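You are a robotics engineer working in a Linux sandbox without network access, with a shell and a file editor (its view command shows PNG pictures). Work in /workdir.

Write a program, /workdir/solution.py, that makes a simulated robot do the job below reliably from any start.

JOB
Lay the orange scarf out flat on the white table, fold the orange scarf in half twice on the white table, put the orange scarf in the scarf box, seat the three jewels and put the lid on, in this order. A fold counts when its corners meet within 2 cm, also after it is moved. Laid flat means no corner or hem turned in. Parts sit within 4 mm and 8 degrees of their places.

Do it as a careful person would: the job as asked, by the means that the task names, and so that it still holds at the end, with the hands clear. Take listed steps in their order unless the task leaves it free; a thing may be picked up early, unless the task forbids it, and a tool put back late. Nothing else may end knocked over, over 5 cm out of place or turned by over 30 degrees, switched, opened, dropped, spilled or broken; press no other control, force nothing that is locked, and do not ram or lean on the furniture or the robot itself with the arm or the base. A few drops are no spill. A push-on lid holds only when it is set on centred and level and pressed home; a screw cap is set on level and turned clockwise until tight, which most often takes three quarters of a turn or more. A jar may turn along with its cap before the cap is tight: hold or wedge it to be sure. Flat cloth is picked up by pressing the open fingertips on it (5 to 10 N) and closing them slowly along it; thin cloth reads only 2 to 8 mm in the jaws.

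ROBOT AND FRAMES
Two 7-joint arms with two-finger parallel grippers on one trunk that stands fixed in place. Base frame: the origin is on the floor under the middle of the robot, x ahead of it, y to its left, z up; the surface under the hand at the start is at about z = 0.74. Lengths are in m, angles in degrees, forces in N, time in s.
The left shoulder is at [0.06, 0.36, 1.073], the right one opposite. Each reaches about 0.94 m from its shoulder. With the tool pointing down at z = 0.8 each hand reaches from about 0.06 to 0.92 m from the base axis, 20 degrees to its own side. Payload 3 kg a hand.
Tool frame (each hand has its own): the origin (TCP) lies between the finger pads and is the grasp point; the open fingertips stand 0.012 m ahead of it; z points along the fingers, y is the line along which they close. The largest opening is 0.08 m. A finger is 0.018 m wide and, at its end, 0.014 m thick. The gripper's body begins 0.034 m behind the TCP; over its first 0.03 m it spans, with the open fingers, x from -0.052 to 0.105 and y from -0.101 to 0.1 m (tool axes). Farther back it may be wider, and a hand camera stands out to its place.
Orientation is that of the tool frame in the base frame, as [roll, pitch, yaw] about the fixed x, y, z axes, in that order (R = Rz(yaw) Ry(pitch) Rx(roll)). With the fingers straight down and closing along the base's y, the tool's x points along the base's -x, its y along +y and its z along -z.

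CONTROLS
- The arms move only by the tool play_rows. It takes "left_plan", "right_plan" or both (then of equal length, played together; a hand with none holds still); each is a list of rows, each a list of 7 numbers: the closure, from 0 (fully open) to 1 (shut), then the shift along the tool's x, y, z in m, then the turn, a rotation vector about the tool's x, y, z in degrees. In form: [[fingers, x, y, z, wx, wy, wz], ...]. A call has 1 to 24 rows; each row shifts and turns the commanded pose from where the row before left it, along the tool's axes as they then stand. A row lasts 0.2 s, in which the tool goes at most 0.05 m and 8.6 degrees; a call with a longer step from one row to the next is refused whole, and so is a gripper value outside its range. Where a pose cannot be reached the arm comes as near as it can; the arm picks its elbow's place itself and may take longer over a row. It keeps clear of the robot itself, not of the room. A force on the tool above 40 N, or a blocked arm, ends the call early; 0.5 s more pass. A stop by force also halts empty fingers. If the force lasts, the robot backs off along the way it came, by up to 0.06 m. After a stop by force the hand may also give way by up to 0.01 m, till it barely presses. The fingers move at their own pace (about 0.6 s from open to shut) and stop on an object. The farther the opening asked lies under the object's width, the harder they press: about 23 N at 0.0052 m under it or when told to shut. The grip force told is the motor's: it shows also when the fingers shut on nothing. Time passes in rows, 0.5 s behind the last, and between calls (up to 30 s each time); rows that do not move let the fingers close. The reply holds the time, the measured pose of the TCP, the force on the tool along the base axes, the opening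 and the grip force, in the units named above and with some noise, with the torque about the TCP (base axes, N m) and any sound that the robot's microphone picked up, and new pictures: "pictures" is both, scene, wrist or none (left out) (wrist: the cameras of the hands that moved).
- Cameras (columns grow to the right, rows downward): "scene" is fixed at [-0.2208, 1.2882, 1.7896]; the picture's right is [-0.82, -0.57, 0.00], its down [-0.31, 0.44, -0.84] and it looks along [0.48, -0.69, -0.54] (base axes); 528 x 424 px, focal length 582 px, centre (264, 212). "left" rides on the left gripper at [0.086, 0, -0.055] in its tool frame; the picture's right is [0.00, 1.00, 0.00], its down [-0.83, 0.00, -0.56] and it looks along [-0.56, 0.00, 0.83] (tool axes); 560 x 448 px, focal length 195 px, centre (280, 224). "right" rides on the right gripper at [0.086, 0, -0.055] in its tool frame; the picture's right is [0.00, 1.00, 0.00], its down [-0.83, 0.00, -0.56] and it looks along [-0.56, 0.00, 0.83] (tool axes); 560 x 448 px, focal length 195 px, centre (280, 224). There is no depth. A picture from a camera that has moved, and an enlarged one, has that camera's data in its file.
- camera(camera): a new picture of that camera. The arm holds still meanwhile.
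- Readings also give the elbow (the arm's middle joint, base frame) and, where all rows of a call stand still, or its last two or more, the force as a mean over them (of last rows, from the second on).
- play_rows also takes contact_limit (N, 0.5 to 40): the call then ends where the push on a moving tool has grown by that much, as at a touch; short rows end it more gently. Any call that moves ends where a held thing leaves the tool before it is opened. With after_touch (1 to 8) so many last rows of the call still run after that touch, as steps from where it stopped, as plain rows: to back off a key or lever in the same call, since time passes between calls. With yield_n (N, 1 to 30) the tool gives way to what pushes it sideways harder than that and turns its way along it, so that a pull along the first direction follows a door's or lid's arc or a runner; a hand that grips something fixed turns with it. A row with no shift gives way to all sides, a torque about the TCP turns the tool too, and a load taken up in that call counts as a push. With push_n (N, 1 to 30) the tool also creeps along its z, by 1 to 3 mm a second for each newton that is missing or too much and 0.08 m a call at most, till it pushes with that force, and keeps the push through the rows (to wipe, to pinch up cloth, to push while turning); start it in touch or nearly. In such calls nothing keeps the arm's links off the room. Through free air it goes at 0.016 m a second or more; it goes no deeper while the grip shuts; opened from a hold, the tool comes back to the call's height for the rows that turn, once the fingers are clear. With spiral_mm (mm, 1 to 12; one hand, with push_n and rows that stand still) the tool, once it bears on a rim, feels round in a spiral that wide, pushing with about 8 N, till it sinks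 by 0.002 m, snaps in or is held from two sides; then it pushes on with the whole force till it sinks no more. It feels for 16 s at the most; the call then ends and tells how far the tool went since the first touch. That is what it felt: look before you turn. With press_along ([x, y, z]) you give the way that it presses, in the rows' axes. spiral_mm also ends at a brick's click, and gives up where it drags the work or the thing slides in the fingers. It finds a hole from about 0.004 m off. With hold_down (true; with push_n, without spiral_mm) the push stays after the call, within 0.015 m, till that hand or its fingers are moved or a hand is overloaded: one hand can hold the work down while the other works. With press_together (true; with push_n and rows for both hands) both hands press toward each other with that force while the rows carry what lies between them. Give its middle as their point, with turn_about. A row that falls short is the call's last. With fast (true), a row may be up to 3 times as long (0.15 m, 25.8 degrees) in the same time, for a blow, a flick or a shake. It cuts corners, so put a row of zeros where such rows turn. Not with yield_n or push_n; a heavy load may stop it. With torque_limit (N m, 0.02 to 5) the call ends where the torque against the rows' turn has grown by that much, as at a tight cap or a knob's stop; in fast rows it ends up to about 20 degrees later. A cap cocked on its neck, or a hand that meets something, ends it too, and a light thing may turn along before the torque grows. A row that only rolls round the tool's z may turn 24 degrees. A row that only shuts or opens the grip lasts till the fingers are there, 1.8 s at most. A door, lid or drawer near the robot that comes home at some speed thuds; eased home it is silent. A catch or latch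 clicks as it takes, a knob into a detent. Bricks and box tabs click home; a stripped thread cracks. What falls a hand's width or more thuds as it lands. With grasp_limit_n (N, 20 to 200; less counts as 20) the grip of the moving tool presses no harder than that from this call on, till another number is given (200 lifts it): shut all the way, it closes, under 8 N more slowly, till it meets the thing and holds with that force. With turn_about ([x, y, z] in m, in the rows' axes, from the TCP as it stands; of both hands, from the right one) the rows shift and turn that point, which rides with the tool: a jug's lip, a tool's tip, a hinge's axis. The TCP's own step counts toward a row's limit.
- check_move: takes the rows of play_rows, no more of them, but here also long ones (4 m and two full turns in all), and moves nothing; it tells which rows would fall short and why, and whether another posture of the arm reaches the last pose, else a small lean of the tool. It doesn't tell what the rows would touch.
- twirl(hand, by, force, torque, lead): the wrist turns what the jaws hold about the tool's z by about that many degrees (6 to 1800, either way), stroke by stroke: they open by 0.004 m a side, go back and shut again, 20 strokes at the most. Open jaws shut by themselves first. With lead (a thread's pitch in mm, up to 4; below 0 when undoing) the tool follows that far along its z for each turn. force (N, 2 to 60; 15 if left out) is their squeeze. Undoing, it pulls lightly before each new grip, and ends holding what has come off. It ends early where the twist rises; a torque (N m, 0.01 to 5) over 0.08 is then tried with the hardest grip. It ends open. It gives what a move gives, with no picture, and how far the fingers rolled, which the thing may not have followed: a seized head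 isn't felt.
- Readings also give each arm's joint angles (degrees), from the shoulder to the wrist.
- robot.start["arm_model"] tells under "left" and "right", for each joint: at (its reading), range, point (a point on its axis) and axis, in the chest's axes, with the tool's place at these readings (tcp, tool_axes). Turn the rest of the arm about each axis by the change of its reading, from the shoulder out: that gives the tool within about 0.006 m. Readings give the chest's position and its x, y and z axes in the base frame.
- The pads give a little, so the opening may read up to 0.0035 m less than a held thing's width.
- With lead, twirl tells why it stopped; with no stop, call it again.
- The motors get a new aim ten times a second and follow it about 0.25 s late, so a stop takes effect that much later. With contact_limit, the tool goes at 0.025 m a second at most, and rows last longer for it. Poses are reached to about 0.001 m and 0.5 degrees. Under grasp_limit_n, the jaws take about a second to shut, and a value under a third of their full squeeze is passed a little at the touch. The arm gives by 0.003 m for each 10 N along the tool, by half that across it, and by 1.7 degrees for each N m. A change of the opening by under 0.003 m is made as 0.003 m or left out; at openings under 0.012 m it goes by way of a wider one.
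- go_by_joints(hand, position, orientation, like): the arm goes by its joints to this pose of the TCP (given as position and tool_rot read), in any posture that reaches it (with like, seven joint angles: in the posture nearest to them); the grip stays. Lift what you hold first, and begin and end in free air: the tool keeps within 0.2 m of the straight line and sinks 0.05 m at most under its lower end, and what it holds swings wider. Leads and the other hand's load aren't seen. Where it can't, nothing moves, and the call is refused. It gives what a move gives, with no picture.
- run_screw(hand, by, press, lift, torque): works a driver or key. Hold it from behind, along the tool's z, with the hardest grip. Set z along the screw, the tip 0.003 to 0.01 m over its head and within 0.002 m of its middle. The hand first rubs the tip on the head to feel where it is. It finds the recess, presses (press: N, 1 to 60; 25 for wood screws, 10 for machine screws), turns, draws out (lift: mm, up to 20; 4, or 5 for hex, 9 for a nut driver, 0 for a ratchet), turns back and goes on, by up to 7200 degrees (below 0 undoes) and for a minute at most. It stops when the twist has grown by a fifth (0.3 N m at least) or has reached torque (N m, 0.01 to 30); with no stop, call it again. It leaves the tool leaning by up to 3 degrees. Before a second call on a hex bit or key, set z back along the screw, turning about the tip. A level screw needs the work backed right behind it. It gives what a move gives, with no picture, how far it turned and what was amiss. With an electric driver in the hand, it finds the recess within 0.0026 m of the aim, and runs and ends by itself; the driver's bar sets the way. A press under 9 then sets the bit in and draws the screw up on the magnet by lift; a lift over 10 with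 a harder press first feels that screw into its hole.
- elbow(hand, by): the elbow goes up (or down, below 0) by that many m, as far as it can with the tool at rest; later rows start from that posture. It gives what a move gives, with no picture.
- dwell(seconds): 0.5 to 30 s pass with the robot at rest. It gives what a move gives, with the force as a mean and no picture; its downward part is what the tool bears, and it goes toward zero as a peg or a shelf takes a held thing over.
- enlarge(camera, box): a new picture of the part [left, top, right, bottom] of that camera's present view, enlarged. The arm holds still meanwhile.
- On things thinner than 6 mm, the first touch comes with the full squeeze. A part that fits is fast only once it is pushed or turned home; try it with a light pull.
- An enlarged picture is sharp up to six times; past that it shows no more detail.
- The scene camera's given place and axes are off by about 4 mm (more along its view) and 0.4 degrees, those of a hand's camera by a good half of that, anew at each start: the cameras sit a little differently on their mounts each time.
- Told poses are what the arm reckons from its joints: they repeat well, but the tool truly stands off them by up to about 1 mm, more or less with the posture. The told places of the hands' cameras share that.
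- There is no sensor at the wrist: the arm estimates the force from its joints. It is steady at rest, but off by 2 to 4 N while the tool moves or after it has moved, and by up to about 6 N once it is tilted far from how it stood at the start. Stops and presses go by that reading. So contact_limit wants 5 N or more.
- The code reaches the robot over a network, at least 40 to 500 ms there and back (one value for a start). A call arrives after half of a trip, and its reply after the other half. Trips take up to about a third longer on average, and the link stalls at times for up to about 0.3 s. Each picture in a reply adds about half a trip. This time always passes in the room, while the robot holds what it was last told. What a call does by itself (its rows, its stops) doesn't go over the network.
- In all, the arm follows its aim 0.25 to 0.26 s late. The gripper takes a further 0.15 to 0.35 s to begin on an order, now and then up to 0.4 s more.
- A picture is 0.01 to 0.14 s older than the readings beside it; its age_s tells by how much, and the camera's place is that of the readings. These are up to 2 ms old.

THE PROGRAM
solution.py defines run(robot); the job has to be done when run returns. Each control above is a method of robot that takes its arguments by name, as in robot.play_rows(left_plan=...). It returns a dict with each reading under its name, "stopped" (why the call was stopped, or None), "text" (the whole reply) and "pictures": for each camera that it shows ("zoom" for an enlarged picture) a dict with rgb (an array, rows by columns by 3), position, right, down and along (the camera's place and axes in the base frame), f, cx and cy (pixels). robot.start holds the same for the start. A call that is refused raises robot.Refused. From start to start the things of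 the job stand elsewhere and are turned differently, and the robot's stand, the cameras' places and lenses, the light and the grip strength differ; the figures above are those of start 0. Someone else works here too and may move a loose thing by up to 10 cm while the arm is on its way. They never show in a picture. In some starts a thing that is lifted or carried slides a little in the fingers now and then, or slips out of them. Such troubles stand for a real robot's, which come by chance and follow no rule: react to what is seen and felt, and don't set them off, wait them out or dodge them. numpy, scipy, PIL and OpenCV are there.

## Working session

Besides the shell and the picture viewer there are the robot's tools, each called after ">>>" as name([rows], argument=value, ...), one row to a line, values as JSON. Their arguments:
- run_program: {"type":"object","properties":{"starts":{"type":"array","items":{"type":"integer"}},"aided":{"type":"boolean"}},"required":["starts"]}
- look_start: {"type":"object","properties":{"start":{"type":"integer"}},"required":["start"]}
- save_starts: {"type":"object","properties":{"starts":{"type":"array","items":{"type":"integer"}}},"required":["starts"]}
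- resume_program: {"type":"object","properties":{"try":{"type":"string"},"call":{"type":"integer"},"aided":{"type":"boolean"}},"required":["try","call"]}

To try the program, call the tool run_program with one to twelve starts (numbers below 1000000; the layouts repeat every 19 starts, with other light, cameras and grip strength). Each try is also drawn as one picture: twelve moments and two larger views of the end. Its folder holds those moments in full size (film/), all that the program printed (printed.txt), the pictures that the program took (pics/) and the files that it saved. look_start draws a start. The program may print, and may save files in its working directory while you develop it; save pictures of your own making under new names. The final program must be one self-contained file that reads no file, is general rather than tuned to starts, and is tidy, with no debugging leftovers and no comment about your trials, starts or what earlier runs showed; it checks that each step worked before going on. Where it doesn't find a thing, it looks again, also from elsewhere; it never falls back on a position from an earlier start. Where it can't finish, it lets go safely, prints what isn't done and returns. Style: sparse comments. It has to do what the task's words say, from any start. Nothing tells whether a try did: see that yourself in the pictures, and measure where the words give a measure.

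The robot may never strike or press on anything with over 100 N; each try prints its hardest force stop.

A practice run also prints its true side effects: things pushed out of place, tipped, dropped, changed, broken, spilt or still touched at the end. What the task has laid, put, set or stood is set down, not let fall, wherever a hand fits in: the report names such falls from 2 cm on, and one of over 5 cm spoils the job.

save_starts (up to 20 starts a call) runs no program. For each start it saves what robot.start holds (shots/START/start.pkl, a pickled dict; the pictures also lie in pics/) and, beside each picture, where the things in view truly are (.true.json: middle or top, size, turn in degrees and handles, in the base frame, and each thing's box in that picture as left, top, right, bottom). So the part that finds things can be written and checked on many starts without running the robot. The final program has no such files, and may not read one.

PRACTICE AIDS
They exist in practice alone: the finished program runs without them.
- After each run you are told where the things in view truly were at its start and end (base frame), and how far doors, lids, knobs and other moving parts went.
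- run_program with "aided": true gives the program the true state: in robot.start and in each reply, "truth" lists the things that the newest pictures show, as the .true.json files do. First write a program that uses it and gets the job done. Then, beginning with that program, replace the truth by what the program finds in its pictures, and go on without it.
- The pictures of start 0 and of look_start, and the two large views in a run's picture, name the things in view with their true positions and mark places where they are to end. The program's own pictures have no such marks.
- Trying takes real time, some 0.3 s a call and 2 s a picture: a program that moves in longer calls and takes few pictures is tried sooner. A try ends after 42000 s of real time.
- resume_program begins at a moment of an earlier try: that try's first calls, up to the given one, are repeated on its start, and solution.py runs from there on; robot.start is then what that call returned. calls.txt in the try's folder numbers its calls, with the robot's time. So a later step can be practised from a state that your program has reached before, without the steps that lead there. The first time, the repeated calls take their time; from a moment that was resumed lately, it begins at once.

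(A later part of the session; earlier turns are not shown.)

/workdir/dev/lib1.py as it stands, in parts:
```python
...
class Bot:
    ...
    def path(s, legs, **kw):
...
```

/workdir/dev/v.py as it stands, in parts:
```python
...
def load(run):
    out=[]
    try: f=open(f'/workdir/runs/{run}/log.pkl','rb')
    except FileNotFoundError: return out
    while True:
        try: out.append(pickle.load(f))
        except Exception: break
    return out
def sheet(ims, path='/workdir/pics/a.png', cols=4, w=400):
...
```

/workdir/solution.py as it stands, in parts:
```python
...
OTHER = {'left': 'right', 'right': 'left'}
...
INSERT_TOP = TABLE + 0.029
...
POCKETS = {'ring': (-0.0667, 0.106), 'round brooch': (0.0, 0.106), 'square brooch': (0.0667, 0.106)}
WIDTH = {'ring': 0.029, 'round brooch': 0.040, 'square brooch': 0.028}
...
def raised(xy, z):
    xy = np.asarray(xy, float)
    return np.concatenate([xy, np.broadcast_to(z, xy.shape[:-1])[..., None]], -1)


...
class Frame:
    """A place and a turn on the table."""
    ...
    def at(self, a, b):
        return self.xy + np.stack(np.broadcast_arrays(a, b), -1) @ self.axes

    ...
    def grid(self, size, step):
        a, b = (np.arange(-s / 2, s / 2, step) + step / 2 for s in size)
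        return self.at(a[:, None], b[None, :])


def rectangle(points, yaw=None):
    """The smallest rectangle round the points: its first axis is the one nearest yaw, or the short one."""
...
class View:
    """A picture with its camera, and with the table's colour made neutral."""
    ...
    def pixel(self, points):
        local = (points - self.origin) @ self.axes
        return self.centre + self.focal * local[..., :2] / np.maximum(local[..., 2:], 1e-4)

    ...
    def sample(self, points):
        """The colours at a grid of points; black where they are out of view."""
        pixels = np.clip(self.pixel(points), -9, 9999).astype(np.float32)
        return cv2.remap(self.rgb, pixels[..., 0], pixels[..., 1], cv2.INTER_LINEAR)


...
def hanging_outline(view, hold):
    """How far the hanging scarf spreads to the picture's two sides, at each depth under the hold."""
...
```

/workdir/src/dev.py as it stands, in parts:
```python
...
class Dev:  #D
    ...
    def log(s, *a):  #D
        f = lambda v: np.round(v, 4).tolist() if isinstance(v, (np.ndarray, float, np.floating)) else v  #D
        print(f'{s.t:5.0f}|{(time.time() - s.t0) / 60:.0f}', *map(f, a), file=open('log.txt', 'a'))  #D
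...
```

```bash
cd /workdir && cat > dev/lg.sh <<'EOF'
#!/bin/bash
# lg.sh run "starts" pattern width
for s in $2; do echo "== $s"; grep -v "TEXT \['stops so far[^']*'\]$" runs/$1_start$s/log.txt | grep -E "${3:-.}" | cut -c1-${4:-200}; done
EOF
chmod +x dev/lg.sh; dev/lg.sh 014 "2 22" "watch|hang|shaken|steps|snatch|taut|TROUBLE|TEXT|facing|lowest" 190
```

```text
== 2
   64|2 watch [0.1557, 0.2804] 0.0299 -1.1233 [0.0542, 0.0474, 0.0566, 0.0359] [1, 0, 0, 0] [[.536,.191,.741],[.618,.127,.741],[.529,.06,.761],[.563,.158,.783]] 0.2
  125|7 TROUBLE the scarf slipped from the fingers ['run', 'fold_and_pack', 'lay_flat', 'take_two_corners'] {'left': [0.531, 0.001, 1.363, 0.0, 0.0, -0.1], 'right': [0.528, -0.254, 1.099, 90
  142|7 watch [0.2088, 0.1776] 0.0263 -7.9435 [0.016, 0.0616, 0.0337, 0.0591] [0, 0, 1, 0] [[.514,.514,.741],[.554,.502,.741],[.627,.476,.772],[.495,.392,.743]] 0.18
  168|10 hang left 0.3476 [[.538,-.016,1.337],[.53,.015,1.106],[.576,-.008,1.007],[.507,-.014,1.104]] 0.11
  174|11 shaken left 0.3479 [[.538,-.016,1.339],[.53,.016,1.106],[.577,-.007,1.007],[.508,-.013,1.105]] 0.11
  178|11 lowest [0.5716, 0.0, 1.0121] [0.5108, 0.0003, 1.0031] [0.513, -0.04, 1.0066] [[.514,-.006,1.338],[.547,-.003,1.107],[.516,-.049,1.006],[.521,.022,1.105]] 0.12
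  193|14 snatch right [0.513, -0.036, 1.0206] 0.0022 [[.514,-.006,1.338],[.547,-.004,1.107],[.513,-.03,1.003],[.52,.023,1.105]] 0.11
  204|16 hang right 0.4812 [[.485,.059,.895],[.499,-.027,1.068],[.529,-.018,1.353],[.473,-.039,1.035]] 0.09
  220|18 steps [165, 291, 34, 8] [-15, 343, 89, 8] [135, 360, 37, 6] [-45, 274, 144, 77] [-45, 355, 160, 17] [-75, 348, 160, 51] [-105, 321, 61, 18] [-135, 274, 144, 69] [-135, 322, 88, 54] 
  222|18 facing -45.0 0.274 0.1435 0.0765 [[.558,.068,.894],[.489,.016,1.069],[.515,-.011,1.353],[.464,.029,1.036]] 0.09
  228|19 snatch left [0.53, 0.1355, 1.098] 0.0 [[.543,.068,.894],[.486,.007,1.069],[.515,-.011,1.353],[.458,.015,1.036]] 0.09
  233|19 hang right 0.4944 [[.545,.068,.894],[.486,.007,1.069],[.515,-.011,1.353],[.458,.016,1.036]] 0.09
  238|20 lowest [0.5549, 0.0003, 0.8656] [0.4557, -0.0004, 0.8962] [0.4596, 0.018, 0.9038] [[.457,.013,.894],[.526,-.045,1.068],[.54,-.014,1.353],[.519,-.073,1.036]] 0.09
  244|21 snatch left [0.4596, 0.014, 0.9178] 0.0016 [[.46,.009,.894],[.524,-.043,1.069],[.54,-.014,1.354],[.516,-.07,1.036]] 0.09
  254|22 hang left 0.453 [[.53,.024,1.353],[.467,-.036,1.078],[.532,-.016,.904],[.51,-.1,1.047]] 0.09
  269|24 steps [15, 315, 101, 47] [-165, 330, 26, 15] [45, 310, 97, 45] [45, 358, 52, 23] [-135, 352, 52, 12] [75, 309, 68, 23] [75, 355, 46, 17] [-105, 352, 76, 11] [105, 276, 62, 18] [-75,
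  271|24 facing 105.0 0.2755 0.062 0.018 [[.508,-.009,1.353],[.566,-.047,1.074],[.555,.012,.902],[.632,-.017,1.046]] 0.09
  277|25 snatch right [0.53, -0.056, 1.0965] 0.0 [[.508,-.009,1.353],[.565,-.046,1.074],[.551,.014,.902],[.635,-.002,1.046]] 0.09
  282|25 hang left 0.4514 [[.507,-.009,1.353],[.562,-.046,1.074],[.551,.015,.902],[.632,-.01,1.045]] 0.09
  297|28 steps [-15, 312, 98, 20] [135, 253, 28, 6] [-45, 322, 89, 9] [105, 283, 46, 20] [-75, 360, 95, 11] [75, 313, 74, 41] [75, 360, 34, 27] [-105, 352, 77, 9] [45, 315, 100, 63] [45, 354
  304|29 facing 105.0 0.283 0.0455 0.0195 [[.508,-.009,1.353],[.549,-.043,1.074],[.547,.015,.901],[.623,-.028,1.044]] 0.09
  310|30 snatch right [0.53, -0.038, 1.089] 0.0018 [[.508,-.009,1.353],[.529,-.042,1.073],[.55,.019,.901],[.623,-.028,1.044]] 0.09
  316|31 taut 0.2668 {'left': 0.0018, 'right': 0.0018} [[.521,.104,1.173],[.543,-.162,1.183],[.544,-.159,.828],[.628,.05,.878]] 0.09
  325|32 hang right 0.5126 [[.557,-.073,1.065],[.531,-.016,1.363],[.554,-.082,1.021],[.536,.081,.889]] 0.13
  330|33 lowest [0.5345, 0.0015, 0.8474] [0.6017, 0.0022, 0.8997] [0.6036, -0.006, 0.8963] [[.457,-.006,1.065],[.514,.001,1.362],[.451,-.002,1.017],[.606,-.02,.888]] 0.13
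  335|34 snatch left [0.6036, -0.01, 0.9103] 0.0016 [[.459,-.014,1.065],[.514,.001,1.362],[.454,-.012,1.016],[.606,-.035,.888]] 0.13
  345|35 hang left 0.4663 [[.522,-.022,1.027],[.558,-.069,.918],[.523,-.005,1.093],[.533,.02,1.333]] 0.15
  360|38 steps [-165, 330, 76, 15] [-165, 348, 59, 15] [45, 331, 103, 8] [45, 352, 89, 6] [-135, 357, 97, 14] [75, 336, 89, 11] [105, 294, 80, 14] [105, 325, 46, 12] [135, 273, 44, 8] [135, 
  363|39 facing 105.0 0.2935 0.08 0.0135 [[.56,.018,1.027],[.564,.058,.912],[.554,.001,1.08],[.508,-.006,1.335]] 0.14
  369|40 snatch right [0.53, -0.078, 1.0785] 0.0 [[.562,.016,1.027],[.57,.06,.912],[.552,.001,1.08],[.508,-.006,1.335]] 0.14
  374|41 hang left 0.4271 [[.564,.012,1.027],[.574,.057,.912],[.552,.001,1.08],[.509,-.005,1.335]] 0.14
  380|43 shaken left 0.427 [[.564,.014,1.027],[.574,.057,.912],[.557,.002,1.081],[.509,-.005,1.335]] 0.14
  394|46 steps [165, 336, 34, 27] [-15, 291, 61, 14] [135, 301, 44, 14] [135, 328, 23, 18] [105, 303, 98, 12] [105, 343, 55, 12] [75, 309, 106, 8] [75, 339, 88, 11] [45, 343, 88, 6] [-135, 3
  397|46 facing -15.0 0.2905 0.061 0.0135 [[.521,-.037,1.027],[.556,-.067,.91],[.514,-.027,1.079],[.537,.02,1.335]] 0.14
  409|49 snatch right [0.53, -0.059, 1.0815] 0.0 [[.522,-.034,1.027],[.552,-.048,.909],[.517,-.024,1.079],[.537,.02,1.335]] 0.13
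  414|50 hang left 0.4749 [[.523,-.037,1.027],[.56,-.065,.91],[.515,-.027,1.079],[.537,.02,1.335]] 0.14
  418|51 lowest [0.5614, -0.0002, 0.8851] [0.5913, 0.0001, 0.9449] [0.5971, 0.0305, 0.9367] [[.568,-.009,1.027],[.599,.024,.91],[.557,-.016,1.079],[.509,.007,1.335]] 0.14
== 22
   84|2    TEXT ['stopped in row 4 (left hand): the held thing left the tool; the commanded pose is now the measured one']
   84|2 TROUBLE stopped in row 4 (left hand): the held thing left the tool; the commanded pose is now the measured one ['run', 'fold_and_pack', 'clear_with_left', 'move', 'set_down', 'lower'
  132|4 watch [0.1383, 0.2493] 0.0255 -14.8399 [0.0319, 0.0164, 0.0459, 0.0213] [1, 1, 0, 0] [[.575,.215,.741],[.647,.096,.741],[.532,.054,.784],[.6,.14,.762]] 0.2
  152|7 hang left 0.4419 [[.526,.01,1.374],[.57,-.058,1.106],[.549,-.059,.938],[.469,-.041,1.094]] 0.08
  156|7 lowest [0.553, 0.0005, 0.9181] [0.4807, -0.0005, 0.9351] [0.4835, -0.0182, 0.9405] [[.54,.004,1.375],[.467,-.029,1.109],[.483,-.013,.938],[.481,.052,1.096]] 0.08
  168|8 snatch right [0.4835, -0.0142, 0.9545] 0.002 [[.54,.004,1.374],[.468,-.035,1.109],[.482,-.017,.939],[.486,.057,1.097]] 0.08
  178|9 hang right 0.4894 [[.579,.09,.905],[.569,-.036,1.062],[.531,-.017,1.362],[.521,.039,1.041]] 0.1
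  195|11 steps [-75, 270, 103, 6] [-75, 291, 97, 8] [-105, 354, 91, 35] [-135, 334, 53, 12] [-165, 292, 47, 17] [[.618,-.036,.898],[.483,-.027,1.062],[.517,-.002,1.362],[.571,.004,1.034]] 0.
  199|11 facing -165.0 0.292 0.0475 0.0165 [[.527,-.099,.898],[.488,.036,1.061],[.525,.01,1.362],[.548,-.039,1.033]] 0.09
  204|12 snatch left [0.53, 0.043, 1.08] 0.0017 [[.519,-.095,.897],[.527,.073,1.066],[.525,.01,1.362],[.541,-.044,1.033]] 0.1
  211|13 taut 0.2778 {'left': 0.0017, 'right': 0.002} [[.547,.187,.86],[.549,.15,1.207],[.537,-.127,1.184],[.607,-.134,.857]] 0.09
  223|15 hang left 0.4401 [[.575,.059,1.045],[.538,.015,1.388],[.527,-.107,1.076],[.573,-.002,.917]] 0.12
  240|18 steps [15, 279, 116, 29] [15, 342, 67, 14] [-165, 309, 70, 47] [45, 285, 91, 18] [45, 351, 79, 17] [-135, 307, 62, 8] [75, 352, 89, 18] [105, 348, 79, 14] [-75, 358, 95, 6] [135, 32
  244|19 facing -45.0 0.268 0.112 0.0315 [[.603,.024,1.047],[.545,.007,1.388],[.449,-.065,1.072],[.568,-.033,.916]] 0.12
  251|19 snatch right [0.53, -0.104, 1.104] 0.0 [[.605,.021,1.047],[.545,.006,1.388],[.458,-.077,1.072],[.562,-.026,.916]] 0.12
  256|20 hang left 0.4506 [[.603,.023,1.046],[.543,.007,1.388],[.459,-.078,1.072],[.562,-.025,.916]] 0.12
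  261|21 lowest [0.5652, 0.0003, 0.9094] [0.5547, -0.0002, 0.9285] [0.5568, 0.0321, 0.918] [[.51,.074,1.046],[.522,.014,1.387],[.604,-.076,1.071],[.556,.025,.914]] 0.12
  272|22 snatch right [0.5568, 0.0361, 0.932] 0.0017 [[.502,.069,1.046],[.522,.014,1.387],[.602,-.073,1.07],[.558,.049,.918]] 0.13
  284|23 hang right 0.4297 [[.536,-.05,1.083],[.577,.279,1.092],[.538,-.015,1.028],[.53,-.013,1.345]] 0.22
  290|24 shaken right 0.4293 [[.536,-.051,1.08],[.576,.278,1.093],[.538,-.018,1.028],[.53,-.013,1.346]] 0.21
  307|26 steps [165, 256, 160, 66] [-15, 237, 62, 11] [-15, 282, 31, 15] [-15, 324, 11, 81] [135, 264, 160, 69] [135, 321, 88, 8] [-45, 217, 79, 15] [-45, 240, 62, 12] [-45, 271, 43, 11] [-4
  310|27 facing -45.0 0.217 0.079 0.015 [[.541,-.054,1.076],[.575,.279,1.093],[.545,-.021,1.025],[.52,-.008,1.346]] 0.21
  321|28 snatch left [0.53, 0.076, 1.155] 0.0024 [[.533,-.095,1.093],[.535,.106,1.168],[.507,-.053,1.033],[.52,-.008,1.346]] 0.12
  328|30 taut 0.2692 {'left': 0.0024, 'right': 0.0017} [[.512,.098,.997],[.548,.119,1.211],[.524,.069,.916],[.53,-.138,1.166]] 0.12
  338|31 hang left 0.2665 [[.488,.007,1.176],[.535,-.01,1.391],[.497,-.008,1.081],[.478,-.051,1.128]] 0.11
  344|32 shaken left 0.2664 [[.489,.008,1.176],[.536,-.01,1.391],[.497,-.008,1.081],[.479,-.051,1.128]] 0.11
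  349|33 lowest [0.4957, -0.0007, 1.0936] [0.5254, 0.0003, 1.0845] [0.5263, -0.0323, 1.0794] [[.514,-.039,1.175],[.538,.004,1.391],[.526,-.028,1.079],[.575,-.052,1.126]] 0.11
  360|35 snatch right [0.5263, -0.0283, 1.0934] 0.0024 [[.511,-.041,1.176],[.538,.004,1.391],[.526,-.042,1.076],[.573,-.056,1.127]] 0.11
  371|37 hang right 0.4344 [[.498,-.015,.914],[.541,.099,1.054],[.529,-.018,1.372],[.56,.0,1.059]] 0.1
  377|39 shaken right 0.4359 [[.493,-.009,.913],[.54,.1,1.054],[.529,-.018,1.372],[.559,.0,1.06]] 0.1
  382|40 lowest [0.4879, 0.0009, 0.9241] [0.5274, 0.0012, 0.9029] [0.5281, 0.0439, 0.9196] [[.517,.04,.914],[.626,-.009,1.053],[.515,.001,1.362],[.524,-.025,1.059]] 0.1
  389|41 snatch left [0.5281, 0.0399, 0.9336] 0.002 [[.531,.051,.915],[.623,-.01,1.052],[.515,.001,1.362],[.522,-.02,1.058]] 0.09
  400|44 hang left 0.4839 [[.529,.021,1.37],[.466,-.045,1.068],[.477,-.053,.897],[.48,.029,1.07]] 0.09
  417|47 steps [15, 295, 67, 9] [-165, 325, 29, 6] [-165, 352, 19, 12] [45, 291, 80, 17] [-135, 349, 47, 11] [75, 294, 88, 24] [105, 297, 64, 17] [135, 298, 56, 17] [135, 324, 35, 20] [165, 
  419|48 facing 75.0 0.2935 0.0875 0.024 [[.51,.002,1.37],[.573,-.068,1.067],[.578,-.06,.895],[.503,-.053,1.061]] 0.09
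```

```bash
cd /workdir && dev/lg.sh 014 "27" "survey|work|set down|tip|TEXT" 330; dev/lg.sh 014 "1 4 11 24" "hang|snatch|taut|TEXT" 150 | cut -c1-150 | head -70
```

```text
== 27
    8|0 survey 0.327 [0.582, 0.139] [0.685, 0.14, 0.74] box [0.7169, 0.4462] 195.8024 ([0.716, 0.449, 0.763], -164.0, 0) lid [0.673, -0.2054] -89.9514 ([0.675, -0.205, 0.761], -90.0, 0) {'ring': [0.484, -0.027], 'round brooch': [0.581, -0.357], 'square brooch': [0.462, -0.232]}
   43|1 work [0.547, 0.068]
   70|2    TEXT ['heard: thud, thud']
   70|2 set down ring [0.3945, 0.5565]
   74|2 tip [0.6766, -0.011] -41.8579
   98|5 survey 0.327 [0.582, 0.139] [0.685, 0.14, 0.74] box [0.7155, 0.4492] 196.0247 ([0.716, 0.449, 0.763], -164.0, 0) lid [0.6733, -0.205] -89.8818 ([0.675, -0.205, 0.761], -90.0, 0) {'ring': [0.395, 0.557], 'round brooch': [0.581, -0.357], 'square brooch': [0.462, -0.232]}
  109|6 survey 0.327 [0.582, 0.139] [0.685, 0.14, 0.74] box [0.7155, 0.4492] 196.0247 ([0.716, 0.449, 0.763], -164.0, 0) lid [0.6731, -0.205] -89.8203 ([0.675, -0.205, 0.761], -90.0, 0) {'ring': [0.395, 0.557], 'round brooch': [0.581, -0.358], 'square brooch': [0.462, -0.232]}
  120|7 survey 0.327 [0.582, 0.139] [0.685, 0.14, 0.74] box [0.7155, 0.4492] 196.0247 ([0.716, 0.449, 0.763], -164.0, 0) lid [0.6737, -0.2049] -89.8695 ([0.675, -0.205, 0.761], -90.0, 0) {'ring': [0.395, 0.557], 'round brooch': [0.582, -0.357], 'square brooch': [0.462, -0.232]}
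  132|8 survey 0.327 [0.582, 0.139] [0.685, 0.14, 0.74] box [0.7155, 0.4492] 196.0247 ([0.716, 0.449, 0.763], -164.0, 0) lid [0.6735, -0.2047] -89.8658 ([0.675, -0.205, 0.761], -90.0, 0) {'ring': [0.395, 0.557], 'round brooch': [0.582, -0.357], 'square brooch': [0.462, -0.232]}
  136|8 TROUBLE the work area could not be cleared ['run', 'fold_and_pack', 'lay_flat', 'clear_with_right'] {'left': [0.561, 0.45, 1.361, -41.7, -0.1, -0.1], 'right': [0.538, -0.001, 1.179, -0.301, -0.3, 0.1]} {'left': 0.0019, 'right': 0.08}
  146|9    TEXT ['left hand out of reach, approached as far as the arm can: row 11 (row 11: the arm is stretched; short by 0.021 m and 0.0 degrees)']
== 1
   96|3    TEXT ['stops so far: 1, the hardest at 40 N', 'stopped in row 7 (left hand): the force on the tool passed its limit at 40 N (the readings a
  152|10 hang left 0.3867 [[.514,.029,1.348],[.53,.035,1.091],[.581,.041,.984],[.504,.021,1.091]] 0.08
  185|15 snatch right [0.53, -0.0395, 1.0875] 0.0 [[.558,-.011,1.348],[.558,-.016,1.089],[.538,-.058,.985],[.571,.0,1.09]] 0.07
  191|15 hang left 0.3985 [[.558,-.01,1.348],[.541,-.026,1.086],[.516,-.063,.984],[.565,-.008,1.09]] 0.09
  227|20 snatch right [0.53, -0.0455, 1.086] 0.0 [[.56,.005,1.349],[.563,-.019,1.086],[.549,-.062,.984],[.568,.003,1.091]] 0.07
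  233|21 hang left 0.4016 [[.56,.003,1.348],[.545,-.032,1.082],[.536,-.073,.984],[.569,-.004,1.091]] 0.08
  256|24 snatch right [0.5723, 0.0123, 0.9779] 0.0022 [[.526,.031,1.348],[.564,.016,1.082],[.573,.003,.975],[.534,.039,1.091]] 0.08
  267|25 hang right 0.4411 [[.55,.05,.924],[.544,.026,1.111],[.53,-.001,1.367],[.478,-.024,1.042]] 0.09
  299|30 snatch left [0.53, 0.0695, 1.1295] 0.0022 [[.557,.048,.923],[.533,.018,1.109],[.53,-.001,1.367],[.469,.007,1.04]] 0.08
  307|31 taut 0.282 {'left': 0.0022, 'right': 0.0022} [[.487,.26,.94],[.562,.178,1.13],[.545,-.103,1.187],[.553,-.031,.852]] 0.08
  316|32 hang left 0.3875 [[.478,.062,1.114],[.542,.008,1.309],[.569,-.073,1.076],[.492,-.032,.974]] 0.12
  355|39    TEXT ['left hand out of reach, approached as far as the arm can: row 1 (row 1: the arm is stretched; short by 0.027 m and 0.0 degrees)', '
== 4
   45|1    TEXT ['stopped in row 16 (left hand): the held thing left the tool; the commanded pose is now the measured one']
   98|7    TEXT ['stopped in row 4 (right hand): the held thing left the tool; the commanded pose is now the measured one']
  131|11 hang left 0.3738 [[.534,-.019,1.348],[.531,.021,1.155],[.573,-.045,.979],[.44,-.039,1.097]] 0.09
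  146|13 snatch right [0.542, -0.0408, 0.9979] 0.0 [[.512,-.003,1.349],[.538,.014,1.132],[.545,.017,.966],[.523,.027,1.087]] 0.09
  150|14 hang left 0.3868 [[.512,-.003,1.349],[.537,.013,1.132],[.544,.016,.966],[.523,.026,1.087]] 0.08
  179|19    TEXT ['left hand out of reach, approached as far as the arm can: row 1 (row 1: the arm is stretched; short by 0.021 m and 0.0 degrees)']
== 11
   93|3    TEXT ['stopped in row 9 (left hand): the held thing left the tool; the commanded pose is now the measured one']
  143|10 hang left 0.3635 [[.58,.031,.988],[.607,.012,1.073],[.505,.011,1.321],[.494,.017,1.178]] 0.09
  163|12 snatch right [0.5096, 0.0536, 1.0074] 0.0019 [[.509,.067,.986],[.514,.09,1.077],[.524,-.021,1.318],[.521,-.029,1.178]] 0.09
  174|14 hang right 0.4567 [[.529,-.022,1.345],[.606,.017,1.074],[.594,.022,.905],[.559,-.016,1.043]] 0.08
  198|17 snatch left [0.53, 0.131, 1.107] 0.0 [[.521,-.02,1.345],[.597,-.022,1.07],[.593,-.013,.903],[.545,-.029,1.04]] 0.08
  203|18 hang right 0.4494 [[.521,-.02,1.346],[.597,-.022,1.07],[.593,-.013,.903],[.545,-.029,1.04]] 0.08
  218|20 snatch left [0.5469, 0.0586, 0.924] 0.0019 [[.549,-.008,1.346],[.552,.066,1.069],[.546,.055,.902],[.56,.013,1.039]] 0.07
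  228|21 hang left 0.4135 [[.598,.022,.896],[.529,.019,1.038],[.53,.022,1.353],[.547,.03,1.063]] 0.08
  244|23 snatch right [0.511, 0.0127, 0.9325] 0.0017 [[.521,.069,.893],[.518,-.005,1.036],[.509,.002,1.354],[.501,.01,1.061]] 0.08
  254|24 hang right 0.446 [[.509,-.021,1.286],[.575,.008,1.104],[.582,.015,.918],[.526,.07,1.011]] 0.1
  276|27 snatch left [0.53, 0.131, 1.107] 0.0 [[.523,.048,1.302],[.503,-.028,1.104],[.506,-.028,.914],[.585,-.034,1.005]] 0.09
  282|27 hang right 0.4281 [[.522,.048,1.303],[.504,-.03,1.105],[.506,-.029,.914],[.584,-.033,1.006]] 0.09
  304|31 snatch left [0.5429, -0.0226, 0.9335] 0.0021 [[.48,-.016,1.304],[.55,-.035,1.105],[.543,-.03,.914],[.568,.048,1.004]] 0.09
  313|32 hang left 0.4664 [[.555,-.069,.906],[.484,-.073,1.071],[.531,.019,1.35],[.538,.074,1.056]] 0.1
  337|35 snatch right [0.53, -0.0645, 1.0665] 0.0 [[.561,.083,.904],[.584,.064,1.062],[.524,-.013,1.352],[.524,-.056,1.049]] 0.11
  342|36 hang left 0.4298 [[.56,.082,.905],[.582,.063,1.063],[.523,-.014,1.352],[.509,-.065,1.053]] 0.11
  375|42    TEXT ['left hand out of reach, approached as far as the arm can: row 1 (row 1: the arm is stretched; short by 0.018 m and 0.0 degrees)']
== 24
  178|10 hang left 0.3551 [[.535,-.071,1.222],[.554,.08,.995],[.5,-.024,1.01],[.535,-.023,1.283]] 0.09
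  191|12 snatch right [0.613, -0.0132, 1.0103] 0.0015 [[.465,.001,1.217],[.612,-.018,.994],[.513,.047,1.01],[.514,.008,1.281]] 0.09
  200|14 hang right 0.4828 [[.542,-.023,1.079],[.53,-.016,1.362],[.53,.092,1.033],[.482,.068,.906]] 0.12
  221|17 snatch left [0.53, 0.1265, 1.104] 0.0 [[.53,-.043,1.077],[.525,-.013,1.363],[.587,.067,1.031],[.526,.046,.899]] 0.11
  227|18 hang right 0.4751 [[.532,-.044,1.077],[.525,-.013,1.363],[.587,.067,1.031],[.526,.047,.899]] 0.11
  250|20 snatch left [0.53, 0.128, 1.104] 0.0 [[.485,.005,1.075],[.516,.006,1.363],[.587,-.061,1.03],[.572,.003,.897]] 0.11
  255|21 hang right 0.4603 [[.484,.006,1.075],[.516,.006,1.363],[.586,-.063,1.03],[.572,.002,.897]] 0.11
  265|22 snatch left [0.532, 0.0353, 0.9207] 0.0015 [[.524,-.046,1.074],[.525,-.014,1.363],[.594,.058,1.03],[.534,.036,.897]] 0.11
  276|23 hang left 0.465 [[.559,-.02,1.089],[.536,-.06,.913],[.526,-.006,1.035],[.532,.024,1.358]] 0.14
  302|26 snatch right [0.53, -0.027, 1.053] 0.0019 [[.551,.036,1.084],[.579,.061,.909],[.55,.039,1.032],[.513,-.018,1.36]] 0.11
  308|28 taut 0.3408 {'left': 0.0015, 'right': 0.0019} [[.557,-.144,1.143],[.568,-.236,.938],[.612,.083,.862],[.573,.118,1.181]] 0.11
  344|32    TEXT ['left hand out of reach, approached as far as the arm can: row 10 (row 10: the arm is stretched; short by 0.036 m and 0.0 degrees)',
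  393|38 hang left 0.3943 [[.51,-.039,1.076],[.597,-.017,.968],[.601,-.025,1.087],[.506,.012,1.372]] 0.13
  408|41 snatch right [0.5232, -0.0634, 0.9828] 0.0019 [[.488,.016,1.073],[.534,-.068,.964],[.514,-.083,1.086],[.542,.022,1.372]] 0.13
  418|43 hang right 0.4804 [[.571,-.006,1.09],[.54,-.02,1.363],[.494,-.01,1.035],[.501,.072,.911]] 0.14
```

View /workdir/runs/014_start27/film.png

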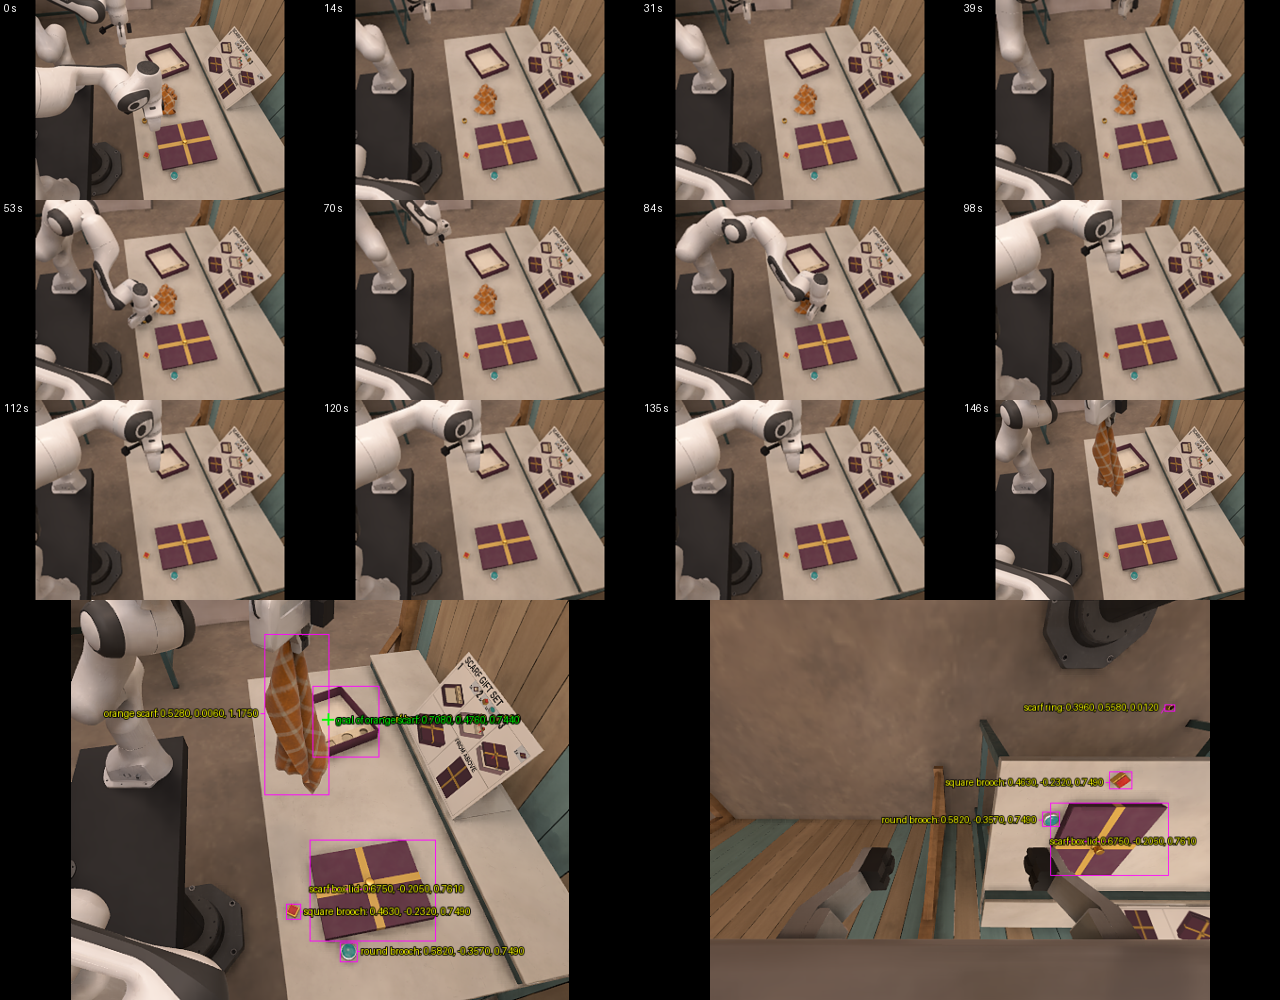

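```bash
cd /workdir && cat > dev/t7.py <<'EOF'
import sys; sys.path.insert(0,'/workdir'); sys.path.insert(0,'/workdir/dev')
from solution import *
from v import load, sheet
ims=[];errs=[]
for s in (1,2,4,11,22,24):
    P=load(f'014_start{s}')
    for i,p in enumerate(P):
        if p['tag']!='side_view': continue
        v=View(p['pic'],p['white'],p['mount'])
        hold=p['pose'][OTHER[p['hand']]][:3]
        c=np.array(p['truth']['orange scarf']['own_corners']); c=c[c[:,2].argmin()]
        low=hanging_outline(v,hold)[2]
        e=(v.pixel(low)-v.pixel(c))/v.focal*np.linalg.norm(c-v.origin)*1000
        errs.append((np.linalg.norm(e),s,i,p['hand'],e.round()))
        im=np.clip(v.rgb,0,255).astype(np.uint8).copy()
        cv2.circle(im,tuple(v.pixel(c).astype(int)),7,(0,255,0),2); cv2.circle(im,tuple(v.pixel(low).astype(int)),5,(0,100,255),2)
        ims.append((np.linalg.norm(e),im[::-1,::-1],f'{s}:{i} {p["hand"][0]}'))
print(len(errs),np.percentile([e[0] for e in errs],[25,50,75,90]).round())
ims.sort(key=lambda x:-x[0])
sheet([(i,t) for _,i,t in ims[:60:3]],cols=5,w=330)
EOF
python3 dev/t7.py
```

```text
199 [ 6. 12. 23. 43.]
```

View /workdir/pics/a.png

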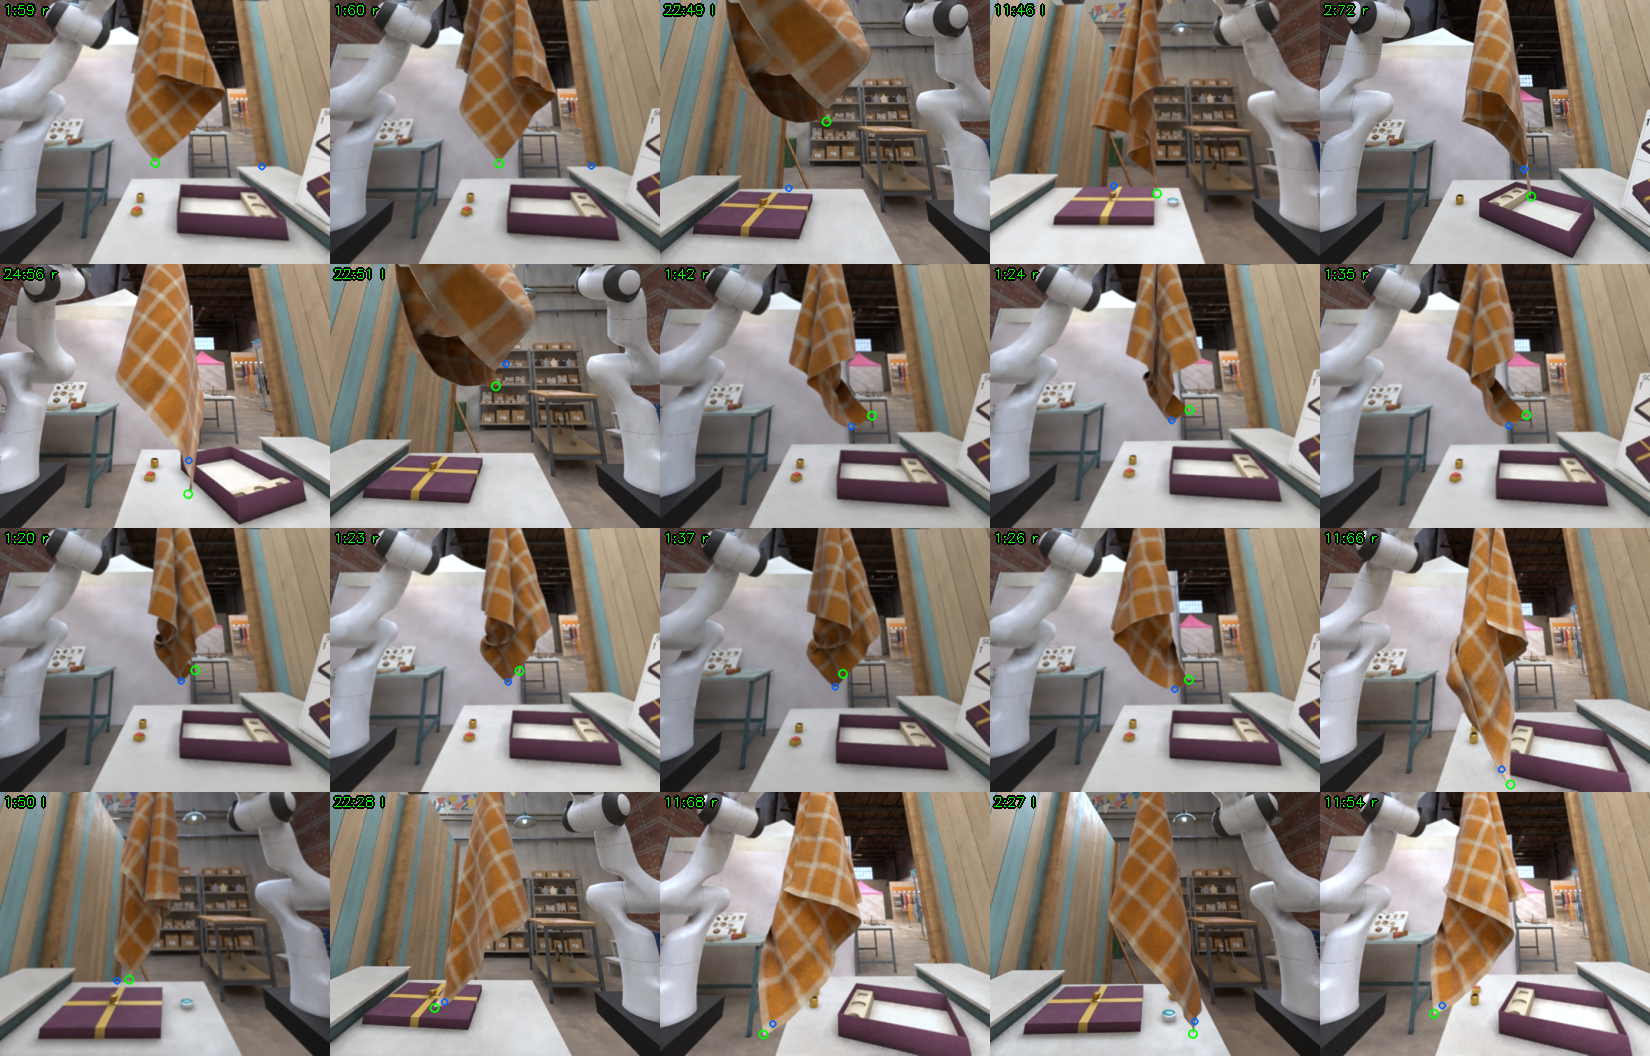

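```bash
cd /workdir && cat > dev/t8.py <<'EOF'
import sys,re; sys.path.insert(0,'/workdir'); sys.path.insert(0,'/workdir/dev')
from solution import *
from v import load, sheet
ims=[]
for s in (98,104):
    P=load(f'014_start{s}')
    boxes=[[float(x) for x in re.findall(r'-?[\d.]+',l)[2:5]] for l in open(f'runs/014_start{s}/log.txt') if re.search(r'\d box \[',l) and 'survey' not in l]
    k=0
    for i,p in enumerate(P):
        if p['tag']=='seat' and P[i-1]['tag']=='measure' and k<3:
            v=View(p['pic'],p['white'],p['mount']); b=Frame(boxes[k],boxes[k][2]); name=list(WIDTH)[k]; k+=1
            c=Frame(b.at(POCKETS[name][0]/0.0667*0.0673,0.108),b.yaw)
            im=v.sample(raised(c.grid((0.06,0.06),0.00015),INSERT_TOP))[...,1]
            im=np.clip((im-np.percentile(im,25))/(im.max()-np.percentile(im,25))*255,0,255).astype(np.uint8); im=cv2.cvtColor(im,cv2.COLOR_GRAY2RGB)
            r=int((WIDTH[name]/2+0.002)/0.00015)
            if name=='square brooch': cv2.rectangle(im,(200-r,200-r),(200+r,200+r),(0,255,0),1)
            else: cv2.circle(im,(200,200),r,(0,255,0),1)
            ims.append((im,f'{s} {name} (down=a, right=b)'))
P=load('014_start25'); q=[p for p in P if p['tag']=='take_jewel'][-1]; v=View(q['pic'],q['white'],q['mount']); print(v.rgb[260,280])
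sheet(ims,cols=3,w=500)
EOF
python3 dev/t8.py
```

```text
[184.431  153.2708 177.6256]
```

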